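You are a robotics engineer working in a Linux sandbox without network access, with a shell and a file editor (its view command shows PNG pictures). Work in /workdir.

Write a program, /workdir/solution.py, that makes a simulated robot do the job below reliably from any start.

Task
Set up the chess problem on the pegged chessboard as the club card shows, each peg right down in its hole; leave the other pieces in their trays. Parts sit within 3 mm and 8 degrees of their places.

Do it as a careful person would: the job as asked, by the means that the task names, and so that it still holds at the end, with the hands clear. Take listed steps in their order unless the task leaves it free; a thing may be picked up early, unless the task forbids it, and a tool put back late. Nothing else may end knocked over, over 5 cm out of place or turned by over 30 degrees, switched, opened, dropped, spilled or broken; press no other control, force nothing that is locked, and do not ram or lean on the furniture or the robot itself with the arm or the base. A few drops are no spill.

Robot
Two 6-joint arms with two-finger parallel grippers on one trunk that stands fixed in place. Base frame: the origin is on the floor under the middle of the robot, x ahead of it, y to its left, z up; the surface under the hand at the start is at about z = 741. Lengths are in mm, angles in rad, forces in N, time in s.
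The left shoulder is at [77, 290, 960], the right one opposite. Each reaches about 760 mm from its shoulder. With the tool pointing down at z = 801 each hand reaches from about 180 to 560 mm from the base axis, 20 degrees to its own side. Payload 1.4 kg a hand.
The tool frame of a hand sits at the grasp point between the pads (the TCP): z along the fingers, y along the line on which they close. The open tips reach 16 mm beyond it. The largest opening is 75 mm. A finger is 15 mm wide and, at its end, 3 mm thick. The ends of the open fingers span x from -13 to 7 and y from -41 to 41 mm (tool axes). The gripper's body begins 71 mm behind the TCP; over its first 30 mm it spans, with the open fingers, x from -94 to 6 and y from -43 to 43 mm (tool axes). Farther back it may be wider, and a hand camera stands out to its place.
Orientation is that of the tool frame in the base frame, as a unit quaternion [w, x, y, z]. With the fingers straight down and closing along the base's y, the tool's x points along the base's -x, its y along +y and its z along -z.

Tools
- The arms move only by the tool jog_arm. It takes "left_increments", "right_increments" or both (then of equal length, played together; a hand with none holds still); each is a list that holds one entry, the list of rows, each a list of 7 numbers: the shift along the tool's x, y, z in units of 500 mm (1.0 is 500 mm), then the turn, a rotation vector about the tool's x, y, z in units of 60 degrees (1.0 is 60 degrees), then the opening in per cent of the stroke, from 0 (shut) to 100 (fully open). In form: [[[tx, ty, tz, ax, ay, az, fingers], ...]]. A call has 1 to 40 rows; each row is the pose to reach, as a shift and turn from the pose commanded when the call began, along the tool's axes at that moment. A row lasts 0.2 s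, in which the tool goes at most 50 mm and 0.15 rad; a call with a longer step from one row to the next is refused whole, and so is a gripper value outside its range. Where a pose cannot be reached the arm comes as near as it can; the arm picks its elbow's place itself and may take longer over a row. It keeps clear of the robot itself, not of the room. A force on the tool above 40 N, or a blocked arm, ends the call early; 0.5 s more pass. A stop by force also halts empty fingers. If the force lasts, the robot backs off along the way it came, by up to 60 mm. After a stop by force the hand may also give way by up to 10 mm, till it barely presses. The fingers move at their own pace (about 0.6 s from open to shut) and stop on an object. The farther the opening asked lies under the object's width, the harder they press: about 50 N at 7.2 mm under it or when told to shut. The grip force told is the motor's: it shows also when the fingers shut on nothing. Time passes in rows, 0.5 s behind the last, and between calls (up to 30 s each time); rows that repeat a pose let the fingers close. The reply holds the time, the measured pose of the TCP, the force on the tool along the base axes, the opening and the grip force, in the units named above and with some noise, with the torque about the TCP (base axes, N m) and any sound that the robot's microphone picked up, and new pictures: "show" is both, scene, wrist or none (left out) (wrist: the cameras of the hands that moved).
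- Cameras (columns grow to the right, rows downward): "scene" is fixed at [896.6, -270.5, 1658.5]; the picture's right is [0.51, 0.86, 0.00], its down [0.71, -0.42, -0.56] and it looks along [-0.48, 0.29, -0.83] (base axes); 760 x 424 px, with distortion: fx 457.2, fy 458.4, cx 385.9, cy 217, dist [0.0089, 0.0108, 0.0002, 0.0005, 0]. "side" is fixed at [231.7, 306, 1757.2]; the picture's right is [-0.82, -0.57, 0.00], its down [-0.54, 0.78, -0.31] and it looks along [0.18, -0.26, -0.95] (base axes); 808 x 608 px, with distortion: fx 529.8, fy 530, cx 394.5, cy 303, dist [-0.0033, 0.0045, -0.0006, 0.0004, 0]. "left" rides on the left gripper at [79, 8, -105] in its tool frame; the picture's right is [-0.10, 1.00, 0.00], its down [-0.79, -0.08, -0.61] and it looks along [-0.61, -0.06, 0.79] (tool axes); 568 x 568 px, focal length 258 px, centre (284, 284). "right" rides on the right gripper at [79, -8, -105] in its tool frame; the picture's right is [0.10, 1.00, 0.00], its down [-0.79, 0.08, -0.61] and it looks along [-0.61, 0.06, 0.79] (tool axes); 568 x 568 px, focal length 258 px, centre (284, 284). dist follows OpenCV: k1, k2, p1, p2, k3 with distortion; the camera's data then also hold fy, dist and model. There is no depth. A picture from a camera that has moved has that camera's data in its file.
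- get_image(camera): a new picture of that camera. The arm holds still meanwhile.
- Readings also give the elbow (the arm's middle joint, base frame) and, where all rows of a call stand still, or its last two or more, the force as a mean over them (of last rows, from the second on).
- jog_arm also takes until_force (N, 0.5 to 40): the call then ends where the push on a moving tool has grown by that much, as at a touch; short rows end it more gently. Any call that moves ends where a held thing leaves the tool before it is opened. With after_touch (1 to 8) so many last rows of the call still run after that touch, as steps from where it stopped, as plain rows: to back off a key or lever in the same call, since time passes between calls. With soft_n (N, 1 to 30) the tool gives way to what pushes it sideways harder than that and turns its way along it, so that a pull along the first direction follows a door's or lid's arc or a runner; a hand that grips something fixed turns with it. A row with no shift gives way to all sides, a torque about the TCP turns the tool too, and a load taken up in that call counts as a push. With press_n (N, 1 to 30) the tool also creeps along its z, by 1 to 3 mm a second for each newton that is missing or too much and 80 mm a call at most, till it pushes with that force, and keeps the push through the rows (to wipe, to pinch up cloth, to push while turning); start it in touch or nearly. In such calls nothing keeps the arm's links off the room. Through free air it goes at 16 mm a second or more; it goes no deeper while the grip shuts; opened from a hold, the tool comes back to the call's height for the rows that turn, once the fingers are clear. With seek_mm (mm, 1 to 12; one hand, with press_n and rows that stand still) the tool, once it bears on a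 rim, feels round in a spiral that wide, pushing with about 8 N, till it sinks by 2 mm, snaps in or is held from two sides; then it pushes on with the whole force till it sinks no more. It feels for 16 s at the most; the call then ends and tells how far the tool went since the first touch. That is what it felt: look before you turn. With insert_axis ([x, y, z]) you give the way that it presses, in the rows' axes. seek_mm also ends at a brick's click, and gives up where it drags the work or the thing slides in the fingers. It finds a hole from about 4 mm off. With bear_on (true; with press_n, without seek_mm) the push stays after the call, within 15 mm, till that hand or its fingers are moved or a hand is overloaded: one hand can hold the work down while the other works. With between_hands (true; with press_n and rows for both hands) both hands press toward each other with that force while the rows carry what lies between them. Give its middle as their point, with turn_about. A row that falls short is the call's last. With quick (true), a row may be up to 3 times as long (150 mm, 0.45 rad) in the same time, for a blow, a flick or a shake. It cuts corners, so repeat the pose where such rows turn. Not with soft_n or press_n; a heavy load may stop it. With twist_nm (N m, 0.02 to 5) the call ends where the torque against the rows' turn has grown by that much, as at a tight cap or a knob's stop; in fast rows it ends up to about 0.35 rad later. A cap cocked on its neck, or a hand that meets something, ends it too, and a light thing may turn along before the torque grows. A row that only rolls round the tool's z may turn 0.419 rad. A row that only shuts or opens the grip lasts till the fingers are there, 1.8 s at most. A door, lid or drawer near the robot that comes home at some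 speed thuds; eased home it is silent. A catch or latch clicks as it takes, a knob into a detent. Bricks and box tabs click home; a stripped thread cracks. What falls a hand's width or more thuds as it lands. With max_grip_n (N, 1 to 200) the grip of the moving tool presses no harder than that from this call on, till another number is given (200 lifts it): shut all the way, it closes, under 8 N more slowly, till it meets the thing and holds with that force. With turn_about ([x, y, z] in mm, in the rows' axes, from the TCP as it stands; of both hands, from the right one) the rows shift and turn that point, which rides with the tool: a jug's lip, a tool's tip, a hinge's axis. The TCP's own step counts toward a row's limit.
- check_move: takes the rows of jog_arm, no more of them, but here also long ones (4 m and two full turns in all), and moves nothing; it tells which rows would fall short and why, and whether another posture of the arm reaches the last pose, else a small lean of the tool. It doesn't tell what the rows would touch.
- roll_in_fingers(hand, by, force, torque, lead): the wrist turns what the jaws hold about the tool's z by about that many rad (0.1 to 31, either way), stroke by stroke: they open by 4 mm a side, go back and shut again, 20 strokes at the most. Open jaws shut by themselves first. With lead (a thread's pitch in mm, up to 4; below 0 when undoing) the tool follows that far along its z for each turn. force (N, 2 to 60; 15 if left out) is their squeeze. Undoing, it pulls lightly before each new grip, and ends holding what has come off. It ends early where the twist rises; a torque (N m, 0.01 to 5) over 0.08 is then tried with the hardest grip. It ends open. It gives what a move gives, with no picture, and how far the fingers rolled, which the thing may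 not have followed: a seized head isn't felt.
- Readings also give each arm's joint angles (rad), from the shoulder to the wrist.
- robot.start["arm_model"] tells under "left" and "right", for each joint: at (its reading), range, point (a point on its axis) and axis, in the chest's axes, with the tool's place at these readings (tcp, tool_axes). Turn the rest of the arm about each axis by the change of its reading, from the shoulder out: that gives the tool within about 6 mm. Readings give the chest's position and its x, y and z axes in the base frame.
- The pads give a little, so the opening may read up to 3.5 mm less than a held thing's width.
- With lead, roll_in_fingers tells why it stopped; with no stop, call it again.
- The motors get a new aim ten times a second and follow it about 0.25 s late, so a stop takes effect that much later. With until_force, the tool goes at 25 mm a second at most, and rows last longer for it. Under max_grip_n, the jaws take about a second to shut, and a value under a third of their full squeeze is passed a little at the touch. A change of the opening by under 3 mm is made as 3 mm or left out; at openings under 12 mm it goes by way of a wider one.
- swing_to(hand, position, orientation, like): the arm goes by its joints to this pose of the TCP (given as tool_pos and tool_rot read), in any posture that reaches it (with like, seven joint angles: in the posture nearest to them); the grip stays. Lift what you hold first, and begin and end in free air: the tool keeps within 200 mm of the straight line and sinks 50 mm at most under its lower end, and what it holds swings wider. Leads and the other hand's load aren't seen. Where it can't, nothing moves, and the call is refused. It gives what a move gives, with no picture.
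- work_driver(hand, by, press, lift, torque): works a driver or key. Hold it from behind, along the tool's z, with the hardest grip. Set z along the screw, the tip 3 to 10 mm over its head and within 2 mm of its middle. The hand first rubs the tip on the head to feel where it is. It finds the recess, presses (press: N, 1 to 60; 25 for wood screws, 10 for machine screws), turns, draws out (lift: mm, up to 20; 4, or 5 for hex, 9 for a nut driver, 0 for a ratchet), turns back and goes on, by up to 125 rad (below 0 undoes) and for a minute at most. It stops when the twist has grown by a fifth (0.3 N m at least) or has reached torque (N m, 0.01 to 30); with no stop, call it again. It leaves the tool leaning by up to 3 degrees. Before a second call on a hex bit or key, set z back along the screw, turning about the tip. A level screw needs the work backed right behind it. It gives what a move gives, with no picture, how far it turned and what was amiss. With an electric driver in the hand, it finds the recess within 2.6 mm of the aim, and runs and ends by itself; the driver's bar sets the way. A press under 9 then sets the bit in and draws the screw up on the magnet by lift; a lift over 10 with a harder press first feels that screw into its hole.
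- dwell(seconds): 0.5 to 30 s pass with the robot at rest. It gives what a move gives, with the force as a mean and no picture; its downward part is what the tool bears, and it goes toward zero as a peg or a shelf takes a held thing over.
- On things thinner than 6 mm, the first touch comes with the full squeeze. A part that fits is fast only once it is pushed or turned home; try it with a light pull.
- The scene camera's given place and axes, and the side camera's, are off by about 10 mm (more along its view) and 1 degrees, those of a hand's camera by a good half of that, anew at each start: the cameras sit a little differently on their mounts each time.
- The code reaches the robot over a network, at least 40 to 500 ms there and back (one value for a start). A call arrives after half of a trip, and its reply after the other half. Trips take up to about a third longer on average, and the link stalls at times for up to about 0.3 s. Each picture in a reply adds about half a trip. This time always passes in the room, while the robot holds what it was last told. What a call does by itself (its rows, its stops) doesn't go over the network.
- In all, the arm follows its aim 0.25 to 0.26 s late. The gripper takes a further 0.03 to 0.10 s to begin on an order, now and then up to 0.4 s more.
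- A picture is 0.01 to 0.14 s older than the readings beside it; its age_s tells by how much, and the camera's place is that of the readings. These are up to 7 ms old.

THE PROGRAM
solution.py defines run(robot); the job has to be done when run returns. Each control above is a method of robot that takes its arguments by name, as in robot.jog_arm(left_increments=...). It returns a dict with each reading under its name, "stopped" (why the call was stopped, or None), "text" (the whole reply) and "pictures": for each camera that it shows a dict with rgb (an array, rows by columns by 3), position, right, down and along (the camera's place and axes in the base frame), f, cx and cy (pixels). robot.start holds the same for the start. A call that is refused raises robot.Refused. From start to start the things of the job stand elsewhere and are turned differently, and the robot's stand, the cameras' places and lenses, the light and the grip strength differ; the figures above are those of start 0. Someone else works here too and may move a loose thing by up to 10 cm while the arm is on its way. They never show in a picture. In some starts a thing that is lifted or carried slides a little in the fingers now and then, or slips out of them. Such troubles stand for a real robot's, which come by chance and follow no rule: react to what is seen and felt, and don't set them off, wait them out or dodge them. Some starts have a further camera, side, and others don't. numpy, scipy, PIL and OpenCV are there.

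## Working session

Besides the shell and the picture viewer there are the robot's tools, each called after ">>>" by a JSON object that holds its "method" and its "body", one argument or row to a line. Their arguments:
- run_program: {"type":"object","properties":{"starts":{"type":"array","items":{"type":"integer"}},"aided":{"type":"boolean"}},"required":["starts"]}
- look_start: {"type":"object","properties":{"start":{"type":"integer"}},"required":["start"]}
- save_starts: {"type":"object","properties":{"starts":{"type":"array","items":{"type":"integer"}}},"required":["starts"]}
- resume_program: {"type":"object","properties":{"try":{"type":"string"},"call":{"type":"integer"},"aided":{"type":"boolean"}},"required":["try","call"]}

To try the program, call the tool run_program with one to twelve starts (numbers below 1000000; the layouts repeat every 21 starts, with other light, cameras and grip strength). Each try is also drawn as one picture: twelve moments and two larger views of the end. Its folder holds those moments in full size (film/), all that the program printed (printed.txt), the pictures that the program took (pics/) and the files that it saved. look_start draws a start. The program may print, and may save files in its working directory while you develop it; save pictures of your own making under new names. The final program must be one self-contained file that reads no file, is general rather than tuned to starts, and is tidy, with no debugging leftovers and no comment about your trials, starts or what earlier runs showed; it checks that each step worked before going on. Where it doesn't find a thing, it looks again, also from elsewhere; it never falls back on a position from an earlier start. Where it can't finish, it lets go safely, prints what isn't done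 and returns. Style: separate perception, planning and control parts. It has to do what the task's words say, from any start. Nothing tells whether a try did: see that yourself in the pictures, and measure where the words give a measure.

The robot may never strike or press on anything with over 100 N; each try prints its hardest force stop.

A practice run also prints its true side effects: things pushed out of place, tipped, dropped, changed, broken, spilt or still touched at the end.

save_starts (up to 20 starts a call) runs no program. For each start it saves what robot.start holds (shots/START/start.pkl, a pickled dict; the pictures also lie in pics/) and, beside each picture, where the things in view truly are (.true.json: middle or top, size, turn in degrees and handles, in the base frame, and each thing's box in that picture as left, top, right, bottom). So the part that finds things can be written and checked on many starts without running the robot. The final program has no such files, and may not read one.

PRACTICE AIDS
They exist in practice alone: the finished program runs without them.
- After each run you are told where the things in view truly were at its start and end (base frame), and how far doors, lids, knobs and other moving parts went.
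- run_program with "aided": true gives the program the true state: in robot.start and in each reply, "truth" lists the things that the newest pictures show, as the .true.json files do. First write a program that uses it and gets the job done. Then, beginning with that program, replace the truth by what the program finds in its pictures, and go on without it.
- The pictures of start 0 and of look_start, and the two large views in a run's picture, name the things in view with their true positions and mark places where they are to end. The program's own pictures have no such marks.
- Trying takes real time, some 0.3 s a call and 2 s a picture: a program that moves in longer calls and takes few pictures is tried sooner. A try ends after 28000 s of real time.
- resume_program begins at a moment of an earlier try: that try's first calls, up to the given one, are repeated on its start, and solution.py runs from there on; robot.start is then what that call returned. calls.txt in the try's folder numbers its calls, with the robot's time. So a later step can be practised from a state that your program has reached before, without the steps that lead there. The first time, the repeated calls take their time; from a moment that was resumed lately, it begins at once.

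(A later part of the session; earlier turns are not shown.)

```bash
cd /workdir && cat src/a_geometry.py src/b_things.py
```

```text
"""Sets up the chess problem of the club card on the pegged chessboard."""

import itertools
from dataclasses import dataclass, field, replace
from functools import cached_property

import cv2
import numpy as np
from scipy import ndimage
from scipy.linalg import cho_factor, cho_solve
from scipy.spatial import ConvexHull
from scipy.spatial.distance import cdist
from scipy.spatial.transform import Rotation

# ======================================================================================
# Geometry. Poses are 4 x 4 matrices in the base frame; lengths in mm, angles in rad.
# ======================================================================================

DEG = np.pi / 180
EX, EY, UP = np.eye(3)
DICE = np.vstack([np.eye(3), -np.eye(3)])


def unit(v):
    v = np.asarray(v, float)
    return v / np.maximum(np.linalg.norm(v, axis=-1, keepdims=True), 1e-9)


def norm(v):
    return np.linalg.norm(v, axis=-1)


def level(v):
    """The horizontal part of a vector."""
    return np.asarray(v, float) * [1, 1, 0]


def angle_between(a, b):
    return np.arccos(np.clip(np.sum(unit(a) * unit(b), axis=-1), -1, 1))


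def rotation(vector):
    """The rotation matrices of rotation vectors."""
    vector = np.array(vector, float)
    if vector.ndim == 1:
        return cv2.Rodrigues(vector)[0]
    return Rotation.from_rotvec(vector.reshape(-1, 3)).as_matrix().reshape(vector.shape + (3,))


def about(axis, angle):
    return rotation(np.asarray(angle, float)[..., None] * axis)


def turn_of(matrix):
    """The rotation vector of a rotation matrix or pose."""
    return Rotation.from_matrix(np.array(matrix[..., :3, :3])).as_rotvec()


def aligning(a, b):
    """The least rotation that turns the direction a into the direction b."""
    return rotation(unit(np.cross(a, b)) * angle_between(a, b))


def pose(axes=np.eye(3), origin=(0, 0, 0)):
    axes, origin = np.asarray(axes), np.asarray(origin)
    result = np.zeros(np.broadcast_shapes(axes.shape[:-2], origin.shape[:-1]) + (4, 4))
    result[..., :3, :3], result[..., :3, 3], result[..., 3, 3] = axes, origin, 1
    return result


def inverse(frame):
    axes = np.swapaxes(frame[..., :3, :3], -1, -2)
    return pose(axes, -(axes @ frame[..., :3, 3:])[..., 0])


def shifted(frame, shift):
    return pose(frame[..., :3, :3], frame[..., :3, 3] + shift)


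def out_of(frame, points):
    """Points given in a frame, as seen from the frame's parent."""
    return np.asarray(points, float) @ frame[:3, :3].T + frame[:3, 3]


def into(frame, points):
    """Points given in a frame's parent, as seen from the frame."""
    return (np.asarray(points, float) - frame[:3, 3]) @ frame[:3, :3]


def carried(frames, points):
    """Points that ride on each of some frames."""
    return points[:, :3] @ np.swapaxes(frames[..., :3, :3], -1, -2) + frames[..., None, :3, 3]


def twisted(frame, twist):
    """A frame shifted by twist[:3] and turned about its own origin by twist[3:]."""
    return pose(rotation(twist[..., 3:]) @ frame[..., :3, :3], frame[..., :3, 3] + twist[..., :3])


def twist_between(a, b):
    return np.r_[b[:3, 3] - a[:3, 3], turn_of(b[:3, :3] @ a[:3, :3].T)]


def bearing(v):
    return np.arctan2(v[..., 1], v[..., 0])


def lattice(xs, ys, zs=(0.0,)):
    """All points with the given coordinates, as a list."""
    return np.stack(np.meshgrid(xs, ys, zs, indexing="ij"), -1).reshape(-1, 3).astype(float)


# ======================================================================================
# The robot's build. The right arm is the mirror image of the left one.
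# ======================================================================================

HANDS = ("left", "right")
OTHER = {"left": "right", "right": "left"}
SIDE = {"left": 1.0, "right": -1.0}
JOINT_RANGE = np.array([[-2.583, 3.019], [-1.536, 2.059], [0.035, 3.054],
                        [-1.536, 1.536], [0.035, 3.107], [-2.059, 2.059]])
JOINT_OFFSETS = np.array([[60, 300, 960], [20, 0, 0], [0, 0, 264],
                          [-60, 0, 245], [0, 0, 74], [0, 0, 0]], float)
JOINT_AXES = np.array([-UP, EY, EY, EY, -EX, EY])
WRIST_TO_TCP = np.array([44.0, 0.0, 166.3])
TOOL_AXES_AT_ZERO = np.array([EX, UP, -EY]).T
UPPER_ARM, FOREARM, WRIST_LINK = norm(JOINT_OFFSETS[2:5])
STRAIGHT_ELBOW = np.arctan2(60, 245)
FULL_OPENING = 75.0


def mirrored(hand, frame):
    flip = np.diag([1, SIDE[hand], 1, 1])
    return flip @ frame @ flip


def shoulder(hand):
    return JOINT_OFFSETS[0] * [1, SIDE[hand], 1]


def arm_chain(hand, joints):
    """For joint angles: the joints' places, their axes and the tool's pose."""
    axes, place, places, directions = np.eye(3), np.zeros(joints.shape[:-1] + (3,)), [], []
    for k in range(6):
        place = place + axes @ JOINT_OFFSETS[k]
        axes = axes @ about(JOINT_AXES[k], joints[..., k])
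        places.append(place)
        directions.append(axes @ JOINT_AXES[k])
    axes = axes @ TOOL_AXES_AT_ZERO
    flip = np.array([1, SIDE[hand], 1])
    return (np.stack(places, -2) * flip, np.stack(directions, -2) * flip * SIDE[hand],
            mirrored(hand, pose(axes, place + axes @ WRIST_TO_TCP)))


def tool_at(hand, joints):
    return arm_chain(hand, joints)[2]


def joints_for(hand, tool):
    """The joint angles for tool poses, and the arm's slack there: about how many mm the
    tool stays inside the limits of joints and reach (negative if it is beyond them)."""
    tool = mirrored(hand, tool)
    wrist = tool[..., :3, 3] - tool[..., :3, :3] @ WRIST_TO_TCP - JOINT_OFFSETS[0]
    swing = -bearing(wrist)
    axes = about(UP, swing) @ tool[..., :3, :3] @ TOOL_AXES_AT_ZERO.T
    pitch = np.arctan2(-axes[..., 0, 1], -axes[..., 2, 1]) % (2 * np.pi)
    bend = np.arccos(np.clip(axes[..., 1, 1], -1, 1))
    roll = np.arctan2(-axes[..., 1, 0], axes[..., 1, 2])
    out = norm(wrist[..., :2]) - JOINT_OFFSETS[1, 0] - WRIST_LINK * np.sin(pitch)
    rise = wrist[..., 2] - WRIST_LINK * np.cos(pitch)
    span = np.hypot(out, rise)
    fold = np.arccos(np.clip((span**2 - UPPER_ARM**2 - FOREARM**2) / (2 * UPPER_ARM * FOREARM), -1, 1))
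    lift = np.arctan2(out, rise) - np.arctan2(FOREARM * np.sin(fold), UPPER_ARM + FOREARM * np.cos(fold))
    elbow = fold + STRAIGHT_ELBOW
    joints = np.stack([swing, lift, elbow, pitch - lift - elbow, bend, roll], -1)
    room = np.minimum(joints - JOINT_RANGE[:, 0], JOINT_RANGE[:, 1] - joints).min(-1)
    return joints, np.minimum(200 * room, UPPER_ARM + FOREARM - span)


def facing(heading, tilt=0.0):
    """Tool axes with the camera looking toward a heading and the fingers pointing down, then
    tilted so that they point ahead, which lowers the camera."""
    return about(UP, heading) @ np.diag([-1.0, 1.0, -1.0]) @ about(EY, -np.asarray(tilt))
# The open left gripper's outline as its camera sees it (tool frame), how each corner follows
# the opening, and the corners at which a sharp edge to the next one begins.
GRIPPER_CORNERS = np.array([
    [6.3, -62.33, -65.41], [6.3, -62.2, -52.7], [6.3, -44.74, -10.89], [6.3, -40.05, 16.0],
    [6.3, -37.38, 16.0], [-4.89, -37.38, 16.0], [-17.58, -37.55, 2.76], [-55.01, -40.2, -37.84],
    [-1.38, -15.13, -68.75], [-1.19, -3.19, -68.86], [6.3, 2.5, -74.58], [6.3, 2.44, -68.06],
    [6.3, 6.12, -62.39], [6.3, 25.05, -62.42], [-44.89, 39.36, -27.56], [-17.58, 37.55, 2.76],
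    [-4.89, 37.38, 16.0], [6.3, 37.38, 16.0], [6.3, 40.05, 16.0], [6.3, 44.74, -10.89],
    [6.3, 60.4, -48.82], [6.3, 60.54, -53.16], [6.3, 60.57, -68.12]])
GRIPPER_TRAVEL = np.array([-0.5] * 8 + [0.0] * 2 + [0.5] * 13)
GRIPPER_EDGES = np.array([0, 1, 2, 3, 4, 5, 6, 8, 10, 12, 14, 15, 16, 17, 18, 19, 21])


def gripper_outline(hand, opening):
    return (GRIPPER_CORNERS + np.outer(GRIPPER_TRAVEL * (opening - FULL_OPENING), EY)) * [1, SIDE[hand], 1]


# ======================================================================================
# The things of the job. The frames of board and trays lie on the table, under their middles.
# ======================================================================================

TABLE = 741.0  # All heights count from the table; what it differs from this goes into the arms' errors.
SQUARE, BOARD_HALF, BOARD_TOP = 30.0, 140.0, 22.0
TRAY_HALF = np.array([130.0, 155.0])
TRAY_FLOOR, RIM_TOP, RIM_WIDTH = 5.0, 11.0, 5.0
RACK_MIDDLE, RACK_HALF, RACK_TOP = np.array([0.0, -30.0]), np.array([90.0, 65.0]), 17.0
RACK_HOLES = lattice([-60, 0, 60], [-65, 5], [RACK_TOP])
HOLE_RADIUS, PEG_LENGTH = 3.2, 10.0
COLOURS = ("white", "black")


def box(middle, half, top):
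    """The low and high corner of a box that stands on the table."""
    return np.r_[np.subtract(middle, half), 0.0], np.r_[np.add(middle, half), top]


BOARD_BOX = box([0, 0], BOARD_HALF, BOARD_TOP)
TRAY_BOXES = [box([0, 0], TRAY_HALF, TRAY_FLOOR), box(RACK_MIDDLE, RACK_HALF, RACK_TOP)] + [
    box(way * (TRAY_HALF - RIM_WIDTH / 2), np.where(way, RIM_WIDTH / 2, TRAY_HALF), RIM_TOP)
    for way in np.array([[1, 0], [-1, 0], [0, 1], [0, -1]])]


def ball_profile(middle, radius, start):
    angles = np.linspace(np.arcsin((start - middle) / radius), 1.4, 9)
    return list(zip(middle + radius * np.sin(angles), radius * np.cos(angles)))


class Shape:
    """A kind of piece. Its frame sits at the peg's tip, with z up its axis. It is turned to a
    profile of (height, radius); slabs of (half thickness, [(height, x)]) are added to that."""

    FOOT = [(0, 1.4), (3, 2.9), (10, 2.9), (10.01, 9.5), (14, 9.5)]

    def __init__(self, kind, profile, slabs=()):
        self.kind, self.profile, self.round = kind, np.array(self.FOOT + profile, float), not slabs
        edges = np.diff(self.profile, axis=0)
        hollow = 1 + np.flatnonzero(edges[:-1, 0] * edges[1:, 1] > edges[:-1, 1] * edges[1:, 0])
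        circle = about(UP, np.arange(28) * np.pi / 14)[:, :, 0] * 1.004
        self.parts = [np.vstack([radius * circle + height * UP for height, radius in self.profile[first:last + 1]])
                      for first, last in zip(np.r_[0, hollow], np.r_[hollow, len(edges)])]
        self.parts += [np.array([[x, y, height] for height, x in outline for y in (-half, half)], float)
                       for half, outline in slabs]
        self.corners = np.vstack(self.parts)
        self.firsts = np.cumsum([0] + [len(part) for part in self.parts])
        self.length = self.corners[:, 2].max()

    @cached_property
    def _faces(self):
        return [np.unique(ConvexHull(part).equations.round(4), axis=0) for part in self.parts]

    def contains(self, points):
        return np.any([(points @ faces[:, :3].T + faces[:, 3]).max(-1) < 0 for faces in self._faces], axis=0)

    @cached_property
    def filling(self):
        """Points a millimetre apart all through the piece."""
        points = lattice(np.arange(-11, 12), np.arange(-10, 11), np.arange(0.5, self.length))
        return points[self.contains(points)]

    @cached_property
    def balls(self):
        """Balls along the axis that hold the piece."""
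        heights = np.linspace(3, self.length - 3, int(self.length / 6))
        return np.array([[0, 0, height, 1 + norm(self.filling[np.abs(self.filling[:, 2] - height) < 3, :2]).max()]
                         for height in heights])

    @cached_property
    def _distances(self):
        outside = np.ones((31, 31, int(self.length) + 8), bool)
        outside[tuple((self.filling + [15, 15, 3.5]).round().astype(int).T)] = False
        return np.where(outside, ndimage.distance_transform_edt(outside) - 0.4,
                        0.6 - ndimage.distance_transform_edt(~outside))

    def gap(self, points):
        """How far points lie outside the piece; below zero inside it."""
        cells = points + [15, 15, 3.5]
        inner = np.clip(cells, 0, np.array(self._distances.shape) - 1)
        gap = norm(cells - inner)
        near = gap < 20
        gap[near] += ndimage.map_coordinates(self._distances, inner[near].T, order=1)
        gap[~near] += 4
        return gap


SHAPES = {shape.kind: shape for shape in (
    Shape("king", [(16, 7.4), (40, 4.6), (42, 7.5), (44, 4.8), (55, 7.3), (57, 3), (57.2, 1.8), (62, 1.8),
                   (62.1, 3.4), (65.5, 3.4), (65.6, 1.8), (69, 1.8)]),
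    Shape("queen", [(16, 7.3), (39, 4.1), (40.7, 7.2), (42.7, 4.2), (54.8, 8.1), (55.7, 3)]
          + ball_profile(57.8, 2.4, 56.3)),
    Shape("bishop", [(16, 7.0), (33, 3.8), (34.7, 6.8), (36.5, 3.8), (39, 5.5), (41.5, 6.0), (45, 4.8)]
          + ball_profile(51.2, 2.0, 49.9)),
    Shape("rook", [(16, 7.4), (34, 5.8), (35.5, 8.1), (42.5, 8.1), (45.8, 7.7)]),
    Shape("pawn", [(16, 6.5), (25.3, 3.6), (26.8, 5.8)] + ball_profile(33.4, 6.0, 28.3)),
    Shape("knight", [(16, 7.6), (19.3, 7.0)],
          [(4.0, [(19.3, 5.2), (48.8, 1.0), (48.8, 0), (41, -6), (31, -8), (19.3, -6.4)]),
           (3.4, [(45, 2.2), (36, 9.8), (33, 8.6), (32.3, 5.5), (38, 1)])]))}
```

```bash
cd /workdir && cat src/c_camera.py
```

```text
# ======================================================================================
# Perception: pictures, and where the hand cameras truly are.
# ======================================================================================

def sample(image, pixels):
    """The image's values at pixel positions, interpolated."""
    flat = np.asarray(pixels, np.float32).reshape(-1, 2)
    width = min(max(len(flat), 1), 4096)
    padded = np.concatenate([flat, np.zeros((width - len(flat) % width, 2), np.float32)])
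    values = cv2.remap(image, padded.reshape(-1, width, 2), None, cv2.INTER_LINEAR)
    return values.reshape((-1,) + image.shape[2:])[:len(flat)].reshape(pixels.shape[:-1] + image.shape[2:])


def find_steps(image, pixels, normals, reach):
    """How far along each normal, within reach pixels, the image rises most (or, if it has
    colours, changes most), and by how much."""
    along = np.arange(-np.ceil(reach) - 1.5, np.ceil(reach) + 1.6, 0.5)
    profile = sample(image, pixels[:, None] + along[:, None] * normals[:, None])
    rise, along = profile[:, 4:] - profile[:, :-4], along[2:-2]
    rise = norm(rise) if rise.ndim == 3 else rise
    best = 1 + np.argmax((rise * (1 - 0.4 * (along / along[-1])**2))[:, 1:-1], axis=1)
    before, peak, after = (rise[np.arange(len(best)), best + k] for k in (-1, 0, 1))
    fraction = 0.5 * (before - after) / np.minimum(before - 2 * peak + after, -1e-6)
    return along[best] + 0.5 * np.clip(fraction, -1, 1), np.maximum(peak, 0)


def line_points(starts, ends, spacing):
    """Points spread over line segments, the direction at each, and its segment's number."""
    counts = np.maximum(1, np.round(norm(ends - starts) / spacing)).astype(int)
    which = np.repeat(np.arange(len(counts)), counts)
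    share = (np.arange(len(which)) - (np.cumsum(counts) - counts)[which] + 0.5) / counts[which]
    return starts[which] + share[:, None] * (ends - starts)[which], unit(ends - starts)[which], which


class View:
    """One picture of a hand camera, with the best estimate of the tool's pose at that moment."""

    def __init__(self, picture, hand, reading, opening, tool, mount):
        self.rgb = np.asarray(picture["rgb"], np.uint8)
        self.focal = float(picture["f"])
        self.centre = np.array([picture["cx"], picture["cy"]], float) - 0.5
        self.hand, self.reading, self.opening = hand, reading, opening
        self.tool, self.mount = tool, mount
        self.located, self.evidence = False, None

    @property
    def camera(self):
        return self.tool @ self.mount

    @property
    def eye(self):
        return self.camera[:3, 3]

    @cached_property
    def colour(self):
        return self.rgb.astype(np.float32)

    @cached_property
    def grey(self):
        return np.ascontiguousarray(self.colour[..., 1])

    @cached_property
    def unmasked(self):
        """Nonzero where neither the picture's border nor the camera's own gripper is."""
        outline = self.project(out_of(self.tool, gripper_outline(self.hand, self.opening)))
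        height, width = self.rgb.shape[:2]
        corners = [[width / 2 + SIDE[self.hand] * width * k, height + 150] for k in (0.5, -0.5)]
        mask = np.ones((height, width), np.uint8)
        cv2.fillPoly(mask, [np.round(np.vstack([outline, corners])).astype(np.int32)], 0)
        mask[:2] = mask[-2:] = mask[:, :2] = mask[:, -2:] = 0
        return cv2.erode(mask, cv2.getStructuringElement(cv2.MORPH_ELLIPSE, (7, 7)))

    def project(self, points):
        local = into(self.camera, points)
        return np.clip(self.centre + self.focal * local[..., :2] / np.maximum(local[..., 2:], 1e-3), -3e3, 3e3)

    def rays(self, pixels):
        flat = (pixels - self.centre) / self.focal
        return unit(np.concatenate([flat, np.ones_like(flat[..., :1])], -1) @ self.camera[:3, :3].T)

    def shows(self, points):
        return sample(self.unmasked, self.project(points)) > 0

    def edge_geometry(self, points, tangents):
        """For points on edges: their pixels, the normals in the picture (to the left of the
        tangents), and how many pixels along its normal each point goes per mm of its shift."""
        pixels = self.project(points)
        normals = unit(self.project(points + 0.1 * tangents) - pixels)[:, ::-1] * [1, -1]
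        return pixels, normals, self.sensitivity(points, normals)

    def sensitivity(self, points, normals):
        camera = self.camera
        local = into(camera, points)
        depth = np.maximum(local[:, 2:], 1.0)
        slope = np.c_[normals, -np.sum(normals * local[:, :2], 1, keepdims=True) / depth]
        return (slope * self.focal / depth) @ camera[:3, :3].T

    def from_above(self, image, xs, ys, height):
        """The image laid onto a level plane (rows along x, columns along y), and where it holds."""
        pixels = self.project(lattice(xs, ys, [height])).reshape(len(xs), len(ys), 2)
        return sample(image, pixels), sample(self.unmasked, pixels) > 0


def twist_rows(points, sensitivity, pivot):
    """Pixels per unit of a twist of the points about a pivot."""
    return np.c_[sensitivity, np.cross(points - pivot, sensitivity)]


def measure_mount(views):
    """The camera's pose in the tool frame, from the outline of its own open gripper. The
    mean of several pictures keeps that outline sharp and smears the background."""
    first = views[0]
    mean = np.mean([np.minimum(view.colour.mean(2), 130) for view in views], 0).astype(np.float32)
    outline = gripper_outline(first.hand, first.opening)
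    points, tangents, _ = line_points(outline[GRIPPER_EDGES], outline[GRIPPER_EDGES + 1], 2.0)
    tangents = tangents * SIDE[first.hand]
    probe = View({"rgb": first.rgb, "f": first.focal, "cx": first.centre[0] + 0.5, "cy": first.centre[1] + 0.5},
                 first.hand, None, first.opening, np.eye(4), first.mount)
    for blur, step, count in ((4.0, 2.5, 11), (1.5, 1.0, 3)):
        smooth = cv2.GaussianBlur(np.log(mean + 10), (0, 0), blur)
        shifts = lattice(*[np.arange(-count, count + 1) * step] * 3)
        normals = probe.edge_geometry(points, tangents)[1][::2] * blur
        pixels = probe.project(points[None, ::2] - shifts[:, None])
        contrast = np.clip(sample(smooth, pixels + normals) - sample(smooth, pixels - normals), -0.1, 0.3)
        probe.mount = shifted(probe.mount, shifts[contrast.mean(1).argmax()])
    stiffness = np.array([1e-3] * 3 + [(0.7 * DEG)**-2] * 3)
    for reach in (6, 4, 3, 2, 2, 2):
        pixels, normals, sensitivity = probe.edge_geometry(points, tangents)
        miss, rise = find_steps(mean, pixels, normals, reach)
        rows = -twist_rows(points, sensitivity, probe.eye)
        weight = np.clip(rise / 15, 0, 1) / (1 + (5 * miss / reach)**2) / 0.5**2
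        pull = stiffness * twist_between(probe.mount, first.mount)
        probe.mount = twisted(probe.mount, np.linalg.solve(
            rows.T @ (rows * weight[:, None]) + np.diag(stiffness), rows.T @ (weight * miss) + pull))
    return probe.mount if np.mean((np.abs(miss) < 1) & (rise > 3)) > 0.7 else None


class ArmErrors:
    """How a tool truly lies beside its reading: a Gaussian process over the arm's postures,
    which learns from every picture that shows the board or a tray."""

    SMOOTH = np.array([6.0] * 3 + [1.2 * DEG] * 3)**2
    LOCAL = np.array([1.0] * 3 + [0.2 * DEG] * 3)**2
    PLAY = np.array([0.5] * 3 + [0.1 * DEG] * 3)**2
    JOINT_OFFSET = 2.5 * DEG
    MEMORY = 110

    def __init__(self, hand):
        self.hand, self.readings, self.errors, self.noises = hand, [], [], []
        self.known = self.factor = self.weights = None

    def _describe(self, readings):
        readings = readings.reshape(-1, 4, 4)
        places, axes, _ = arm_chain(self.hand, joints_for(self.hand, readings)[0])
        effects = np.concatenate([np.cross(axes, readings[:, None, :3, 3] - places), axes], -1)
        where = np.c_[readings[:, :3, 3] / 450, readings[:, :3, 2] / 1.8, readings[:, :3, 0] / 3.5]
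        return where, effects.transpose(0, 2, 1).reshape(-1, 6) * self.JOINT_OFFSET

    def _covariance(self, a, b):
        apart = np.sum((a[0][:, None] - b[0][None])**2, -1)
        return (a[1] @ b[1].T + np.kron(np.exp(-apart / 2), np.diag(self.SMOOTH))
                + np.kron(np.exp(-8 * apart), np.diag(self.LOCAL)))

    def learn(self, reading, tool, noise):
        if len(self.readings) == self.MEMORY:
            apart = norm(self.known[0][:, None] - self.known[0][None]) + 1e3 * np.tri(self.MEMORY)
            for record in (self.readings, self.errors, self.noises):
                del record[apart.min(1).argmin()]
        self.readings.append(reading)
        self.errors.append(twist_between(reading, tool))
        self.noises.append(noise + np.diag(self.PLAY))
        self.known = self._describe(np.array(self.readings))
        covariance = self._covariance(self.known, self.known)
        for k, block in enumerate(self.noises):
            covariance[6 * k:6 * k + 6, 6 * k:6 * k + 6] += block
        self.factor = cho_factor(covariance)
        self.weights = cho_solve(self.factor, np.ravel(self.errors))

    def error(self, readings):
        if not self.readings:
            return np.zeros(readings.shape[:-2] + (6,))
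        where, effects = self._describe(readings)
        apart = np.sum((where[:, None] - self.known[0][None])**2, -1)
        weights = self.weights.reshape(-1, 6)
        error = ((effects @ (self.known[1].T @ self.weights)).reshape(-1, 6)
                 + np.exp(-apart / 2) @ weights * self.SMOOTH + np.exp(-8 * apart) @ weights * self.LOCAL
                 + np.exp(-20 * apart[:, -1:]) * weights[-1] * self.PLAY)
        return error.reshape(readings.shape[:-2] + (6,))

    def doubt(self, reading):
        here = self._describe(reading)
        covariance = self._covariance(here, here) + np.diag(self.PLAY)
        if self.readings:
            shared = self._covariance(here, self.known)
            covariance -= shared @ cho_solve(self.factor, shared.T)
        return covariance

    def true_pose(self, reading):
        return twisted(reading, self.error(reading))

    def reading_for(self, tool):
        reading = tool
        for _ in range(3):
            reading = twisted(tool, -self.error(reading))
        return reading


@dataclass
class Sighting:
    """Known points measured in a picture: each is seen on the line through `pixels` that
    lies across `normals`."""
    points: np.ndarray
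    pixels: np.ndarray
    normals: np.ndarray
    weights: np.ndarray

    @classmethod
    def of_points(cls, points, pixels, accuracy):
        return cls(np.repeat(points, 2, 0).reshape(-1, 3), np.repeat(pixels, 2, 0).reshape(-1, 2),
                   np.tile(np.eye(2), (len(points), 1)), np.full(2 * len(points), accuracy**-2.0))

    def __add__(self, other):
        return Sighting(*(np.concatenate(pair) for pair in zip(vars(self).values(), vars(other).values())))

    def misses(self, view):
        return np.sum((self.pixels - view.project(self.points)) * self.normals, 1)

    def agreeing(self, view):
        return np.exp(-self.misses(view)**2) * (self.weights > 0)


def adjust_view(view, sighting, expected, doubt, tolerance):
    """Moves the view's tool pose to where the sighting and the expected pose agree best.
    Returns what the sighting alone tells: an information matrix and its pull on the pose."""
    stiffness = np.linalg.inv(doubt)
    for slack in (4, 2, 1, 1):
        miss = sighting.misses(view)
        rows = -twist_rows(sighting.points, view.sensitivity(sighting.points, sighting.normals), view.tool[:3, 3])
        weight = sighting.weights / (1 + (miss / (slack * tolerance))**2)**2
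        information, pull = rows.T @ (rows * weight[:, None]), rows.T @ (weight * miss)
        step = np.linalg.solve(information + stiffness, pull + stiffness @ twist_between(view.tool, expected))
        view.tool = twisted(view.tool, step)
    return information, pull - information @ step
```

```bash
cd /workdir && cat src/d_furniture.py
```

```text
# ======================================================================================
# Perception: the board and the trays.
# ======================================================================================

def checker_crossings(image, valid, radius, least_contrast):
    """The (row, column) places where four squares of a checker pattern meet, strongest first."""
    span = np.arange(-radius - 1, radius + 2)
    offsets = span[:, None] + 1j * span[None]
    ring = np.exp(-(np.abs(offsets) - radius)**2)

    def harmonic(order):
        kernel = ring * np.exp(1j * order * np.angle(offsets)) / ring.sum()
        return np.hypot(cv2.filter2D(image, -1, kernel.real), cv2.filter2D(image, -1, kernel.imag))

    response = (harmonic(2) - 1.5 * harmonic(1)) * ndimage.binary_erosion(valid, iterations=radius)
    response = cv2.GaussianBlur(response, (0, 0), 0.7)
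    peaks = np.argwhere((response == ndimage.maximum_filter(response, 2 * radius + 1))
                        & (response > least_contrast / 6))
    return peaks[np.argsort(-response[tuple(peaks.T)])].astype(float)


def warp(homography, points):
    return cv2.perspectiveTransform(np.asarray(points, float).reshape(-1, 1, 2), homography).reshape(np.shape(points))


def grow_grid(crossings, pitch):
    """The largest regular grid of about that pitch among points: its places and grid numbers."""
    best = np.zeros((0, 2)), np.zeros((0, 2))
    for seed in crossings[:30]:
        steps = [step for step in crossings - seed if 0.72 * pitch < norm(step) < 1.28 * pitch]
        pairs = [(a, b) for a in steps for b in steps if a[0] * b[1] - a[1] * b[0] > 0.9 * norm(a) * norm(b)]
        if not pairs:
            continue
        mapping = np.linalg.inv(np.vstack([np.c_[pairs[0][0], pairs[0][1], seed], UP]))
        for extent in (1, 2, 3, 4, 6, 6):
            numbers = warp(mapping, crossings)
            fits = (norm(numbers - np.round(numbers)) < 0.18) & (np.abs(numbers).max(1) < extent + 0.5)
            mapping = cv2.findHomography(crossings[fits], np.round(numbers[fits]))[0] if fits.sum() > 5 else None
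            if mapping is None:
                break
        if mapping is not None and fits.sum() > len(best[0]):
            best = crossings[fits], np.round(numbers[fits])
    return best


def camera_from_points(view, points, pixels):
    """The camera's pose in the frame of some coplanar points that it sees."""
    _, turn, shift = cv2.solvePnP(points, (pixels - view.centre) / view.focal, np.eye(3), None,
                                  flags=cv2.SOLVEPNP_SQPNP)
    return inverse(pose(rotation(turn.ravel()), shift.ravel()))


def set_level(frame):
    return pose(about(UP, bearing(frame[:3, 0])), [*frame[:2, 3], TABLE])


class Board:
    """The chessboard: x runs from file a to file h, y from rank 1 to rank 8."""

    def __init__(self, frame):
        self.frame = frame

    def hole(self, square):
        file, rank = ord(square[0]) - ord("a"), int(square[1]) - 1
        return out_of(self.frame, [(file - 3.5) * SQUARE, (rank - 3.5) * SQUARE, BOARD_TOP])

    @staticmethod
    def search(view):
        """Returns the board's frame if the picture shows enough of it, and a point on it if the
        picture shows some of it."""
        xs, ys, top = np.arange(200, 900, 2.0), np.arange(-500, 600, 2.0), TABLE + BOARD_TOP
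        crossings = checker_crossings(*view.from_above(np.log(view.grey + 10), xs, ys, top), 4, 0.36)
        places, numbers = grow_grid(crossings, SQUARE / 2)
        if len(places) < 12:
            return None, None
        windows = np.abs(numbers - lattice(range(-6, 7), range(-6, 7))[:, None, :2]).max(-1) <= 3
        second, first = np.argsort(windows.sum(1))[-2:]
        places, numbers = places[windows[first]], numbers[windows[first]]
        places = np.c_[xs[0] + 2 * places[:, 0], ys[0] + 2 * places[:, 1], np.full(len(places), top)]
        if len(places) < max(30, windows[second].sum() + 2):
            return None, places.mean(0)
        points = np.c_[(numbers - numbers.min(0) - 3) * SQUARE, np.full(len(places), BOARD_TOP)]
        frame = view.camera @ inverse(camera_from_points(view, points, view.project(places)))
        turns = [frame @ pose(about(UP, k * np.pi / 2)) for k in range(4)]
        diagonal = [[k + 9, k, BOARD_TOP] for k in (np.arange(8) - 3.5) * SQUARE]
        shades = [np.median(sample(view.grey, view.project(out_of(turn, diagonal)))) for turn in turns[:2]]
        turns = turns[int(np.argmin(shades))::2]
        lettering = [Board._lettering(view, turn) / max(shades) for turn in turns]
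        if not np.all(np.isfinite(lettering)) or abs(lettering[0] - lettering[1]) < 0.15:
            return None, places.mean(0)
        return turns[int(np.argmax(lettering))], places.mean(0)

    @staticmethod
    def _lettering(view, frame):
        """How much light print the two borders that should bear the letters and numbers show."""
        strip = lattice(np.arange(-110, 111), np.arange(-134, -125), [BOARD_TOP])
        points = out_of(frame, np.vstack([strip, strip[:, [1, 0, 2]]]))
        shades = sample(view.grey, view.project(points))[view.shows(points)]
        return np.ptp(np.percentile(shades, [40, 94])) if len(shades) > len(points) / 3 else np.nan

    def sight(self, view, reach):
        """Finds the squares' corners within reach mm of where the view's pose expects them."""
        half = 12 + int(2 * min(reach, 12))
        span = np.arange(-half, half + 1) / 2
        patch = lattice(span, span).reshape(len(span), len(span), 3)
        ramp = np.clip(np.arange(-12, 13) / 2, -1, 1)
        template = np.outer(ramp, ramp).astype(np.float32)
        points, pixels, strays = [], [], 0
        for i, j in itertools.product(range(-4, 5), repeat=2):
            corner = np.array([i * SQUARE, j * SQUARE, BOARD_TOP])
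            place = out_of(self.frame, corner)
            if not view.shows(place + lattice([-4, 4], [-4, 4])).all() or unit(view.eye - place)[2] < 0.17:
                continue
            image = sample(view.grey, view.project(out_of(self.frame, corner + patch)))
            match = cv2.matchTemplate(image, template * (1 if (i + j) % 2 else -1), cv2.TM_CCOEFF_NORMED)
            row, column = np.unravel_index(match.argmax(), match.shape)
            if match[row, column] < 0.9:
                continue
            if max(abs(i), abs(j)) == 4:
                strays += 1
                continue
            found = cv2.cornerSubPix(cv2.GaussianBlur(image, (0, 0), 1.2), np.float32([[column + 12, row + 12]]),
                                     (8, 8), (-1, -1), (3, 15, 0.02))[0]
            points.append(place)
            pixels.append(view.project(out_of(self.frame, corner + [*(found[::-1] - half) / 2, 0])))
        return Sighting.of_points(*(([], []) if strays > 1 else (points, pixels)), 0.25)


def rectangle(middle, half, height=0.0):
    """The corners of a level rectangle, anticlockwise."""
    return np.c_[middle + half * np.array([[-1, -1], [1, -1], [1, 1], [-1, 1]]), np.full(4, height)]


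def behind_box(eye, points, low, high):
    """Which points a box hides from an eye; all in the box's frame."""
    way = eye - points
    way = np.where(np.abs(way) < 1e-6, 1e-6, way)
    a, b = (low - points) / way, (high - points) / way
    return np.maximum(np.minimum(a, b).max(-1), 0) < np.minimum(np.maximum(a, b).min(-1), 1)


class Tray:
    """A shallow wooden tray with a rack of six holes."""

    def __init__(self, frame):
        self.frame = frame

    @classmethod
    def search(cls, views, board):
        """The trays, two at the most, that the pictures show beside the board."""
        step, half = 5.0, 46
        xs, ys = np.arange(100, 1000, step), board.frame[1, 3] + np.arange(-750, 750, step)
        off_board = np.abs(into(board.frame, lattice(xs, ys))[:, :2]).max(1).reshape(len(xs), -1) - BOARD_HALF
        total, count = np.zeros((2, len(xs), len(ys)))
        for view in views:
            image, valid = view.from_above(cv2.GaussianBlur(view.colour, (0, 0), 1), xs, ys, TABLE + TRAY_FLOOR)
            valid &= off_board > 12
            warmth = np.log((image[..., 0] + 8) / (image[..., 2] + 8))
            plain = np.percentile(warmth[valid & (off_board < 60)], 30)
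            total += np.clip((warmth - plain - 0.2) / 0.08, -1, 1) * valid
            count += valid
        evidence = (total / np.maximum(count, 1)).astype(np.float32)
        span, headings, matches = np.arange(-half, half + 1) * step, np.arange(0, 180, 2) * DEG, []
        for heading in headings:
            beyond = (np.abs(lattice(span, span) @ about(UP, heading))[:, :2] - TRAY_HALF).max(1)
            inner, outer = beyond < 0, (beyond > 0) & (beyond < 22)
            template = (inner / inner.sum() - outer / outer.sum()).reshape(len(span), -1) / 2
            matches.append(cv2.matchTemplate(evidence, template.astype(np.float32), cv2.TM_CCORR))
        matches, trays = np.array(matches), []
        while len(trays) < 2 and matches.max() > 0.45:
            turn, row, column = np.unravel_index(matches.argmax(), matches.shape)
            matches[:, max(row - half, 0):row + half, max(column - half, 0):column + half] = 0
            frames = [pose(about(UP, headings[turn] + flip), [xs[row + half], ys[column + half], TABLE])
                      for flip in (0, np.pi)]
            tray = cls(min(frames, key=lambda frame: cls._rack_hue(views, frame)))
            if tray.fit(views):
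                trays.append(tray)
        return trays

    @staticmethod
    def _rack_hue(views, frame):
        """Green over red where the rack should be; the rack's wood is redder than the floor's."""
        strip = out_of(frame, lattice(np.arange(-70, 71, 4), np.arange(-80, -49, 4), [RACK_TOP]))
        colours = np.vstack([sample(view.colour, view.project(strip))[view.shows(strip)] for view in views]) + 1
        return np.median(colours[:, 1] / colours[:, 0]) if len(colours) else 1.0

    def fit(self, views):
        """Shifts and turns the tray onto its edges in pictures of known pose; tells if it fits."""
        for reach in (14, 8, 5, 2, 2):
            sightings = [self.sight(view, reach) for view in views]
            rows = np.vstack([twist_rows(s.points, view.sensitivity(s.points, s.normals), self.frame[:3, 3])
                              for view, s in zip(views, sightings)]) * [1, 1, 0, 0, 0, 1]
            miss = np.concatenate([s.misses(view) for view, s in zip(views, sightings)])
            weight = np.concatenate([s.weights for s in sightings]) / (1 + (3 * miss / reach)**2)
            self.frame = twisted(self.frame, np.linalg.solve(rows.T @ (rows * weight[:, None]) + 1e-2 * np.eye(6),
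                                                             rows.T @ (weight * miss)))
        agreeing = np.concatenate([s.agreeing(view) for view, s in zip(views, sightings)])
        return agreeing.sum() > 100 and agreeing.mean() > 0.5

    def hides(self, eye, points, margin=0.0):
        """Which points lie behind the rack or the rim."""
        eye, points = into(self.frame, eye), into(self.frame, points)
        hidden = np.zeros(points.shape[:-1], bool)
        for low, high in TRAY_BOXES[1:]:
            hidden |= behind_box(eye, points, low - margin, high + margin)
        return hidden

    def _outline(self, view, middle, half, foot, top):
        """Points and tangents along a box's outline: the foot of its near sides, else their top."""
        corners = rectangle(middle, half)
        ahead = unit(np.roll(corners, -1, 0) - corners)
        points, tangents, _ = line_points(corners + 8 * ahead, np.roll(corners, -1, 0) - 8 * ahead, 6.0)
        near = np.sum(np.cross(tangents, UP) * (into(self.frame, view.eye) - points), 1) > 0
        points[:, 2] = np.where(near, foot, top)
        return out_of(self.frame, points), tangents @ self.frame[:3, :3].T, near

    def sight(self, view, reach):
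        """Finds the tray's outline, the rack's edges and its empty holes within about reach mm."""
        around = out_of(self.frame, line_points(rectangle(0, TRAY_HALF + 14),
                                                np.roll(rectangle(0, TRAY_HALF + 14), 1, 0), 10.0)[0])
        table = sample(view.colour, view.project(around[view.shows(around)])) + 1
        cast = np.percentile(table[:, 0] / table[:, 2], 30) if len(table) else 1.0
        wood = np.maximum(view.colour[..., 0] - np.float32(cast) * view.colour[..., 2], -3)
        points, tangents, _ = self._outline(view, 0, TRAY_HALF, 0.0, RIM_TOP)
        sighting = self._sight_edges(view, wood, points, tangents, reach, 1.2)
        sighting += self._sight_holes(view, min(reach, 20))
        if reach <= 5:
            points, tangents, near = self._outline(view, RACK_MIDDLE, RACK_HALF, RACK_TOP, RACK_TOP)
            sighting += self._sight_edges(view, view.grey, points[near], tangents[near], reach, 1.2)
        return sighting

    def _sight_edges(self, view, image, points, tangents, reach, accuracy):
        keep = view.shows(points) & ~self.hides(view.eye, points, -0.5) & (unit(view.eye - points)[:, 2] > 0.3)
        points = points[keep]
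        pixels, normals, sensitivity = view.edge_geometry(points, tangents[keep])
        scale = np.median(norm(sensitivity)) if len(points) else 1.0
        miss, rise = find_steps(cv2.GaussianBlur(image, (0, 0), 0.9), pixels, normals, max(2.0, reach * scale))
        pixels = pixels + miss[:, None] * normals
        weights = np.clip((rise - 3) / 10, 0, 1) * (sample(view.unmasked, pixels) > 0)
        return Sighting(points, pixels, normals, weights / accuracy**2)

    def _sight_holes(self, view, reach):
        half = 11 + int(2 * reach)
        span = np.arange(-half, half + 1) / 2
        patch = lattice(span, span).reshape(len(span), len(span), 3)
        disc = np.arange(-11, 12) / 2
        template = np.clip(np.hypot(disc[:, None], disc) - HOLE_RADIUS + 0.5, 0, 1).astype(np.float32)
        points, pixels = [], []
        for hole in out_of(self.frame, RACK_HOLES):
            if not view.shows(hole + lattice([-5, 5], [-5, 5])).all():
                continue
            match = cv2.matchTemplate(sample(view.grey, view.project(hole + patch)), template, cv2.TM_CCOEFF_NORMED)
            if match.max() > 0.82:
                middle = np.array(ndimage.center_of_mass(np.maximum(match - match.max() + 0.12, 0)))
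                points.append(hole)
                pixels.append(view.project(hole + [*(middle + 11 - half) / 2, 0]))
        return Sighting.of_points(points, pixels, 0.4)


def register(view, landmarks, doubt):
    """Corrects the view's pose by the board or trays, chiefly the first of them. Returns the tool
    pose that the picture alone tells and its covariance, or None if they don't fit."""
    expected, best, most = view.tool, None, 9
    for reaches in ((6, 4, 2), (14, 8, 5, 3, 2), (28, 14, 8, 5, 3, 2)):
        view.tool = expected
        for reach in reaches:
            sighting = landmarks[0].sight(view, reach)
            for further in (landmark.sight(view, reach) for landmark in landmarks[1:]):
                sighting += replace(further, weights=further.weights * 0.1)
            information, pull = adjust_view(view, sighting, expected, doubt * reaches[0] / 2, 0.6 * reach)
        agreeing = sighting.agreeing(view)
        if agreeing.sum() > most and agreeing.mean() > 0.6:
            best, most = (view.tool, information, pull), agreeing.sum() + 3
            if agreeing.sum() > 30 and agreeing.mean() > 0.85:
                break
    if best is None:
        view.tool = expected
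        return None
    view.tool, information, pull = best
    covariance = np.linalg.inv(information + np.diag(np.array([50.0] * 3 + [0.2] * 3)**-2))
    return twisted(view.tool, covariance @ pull), covariance
```

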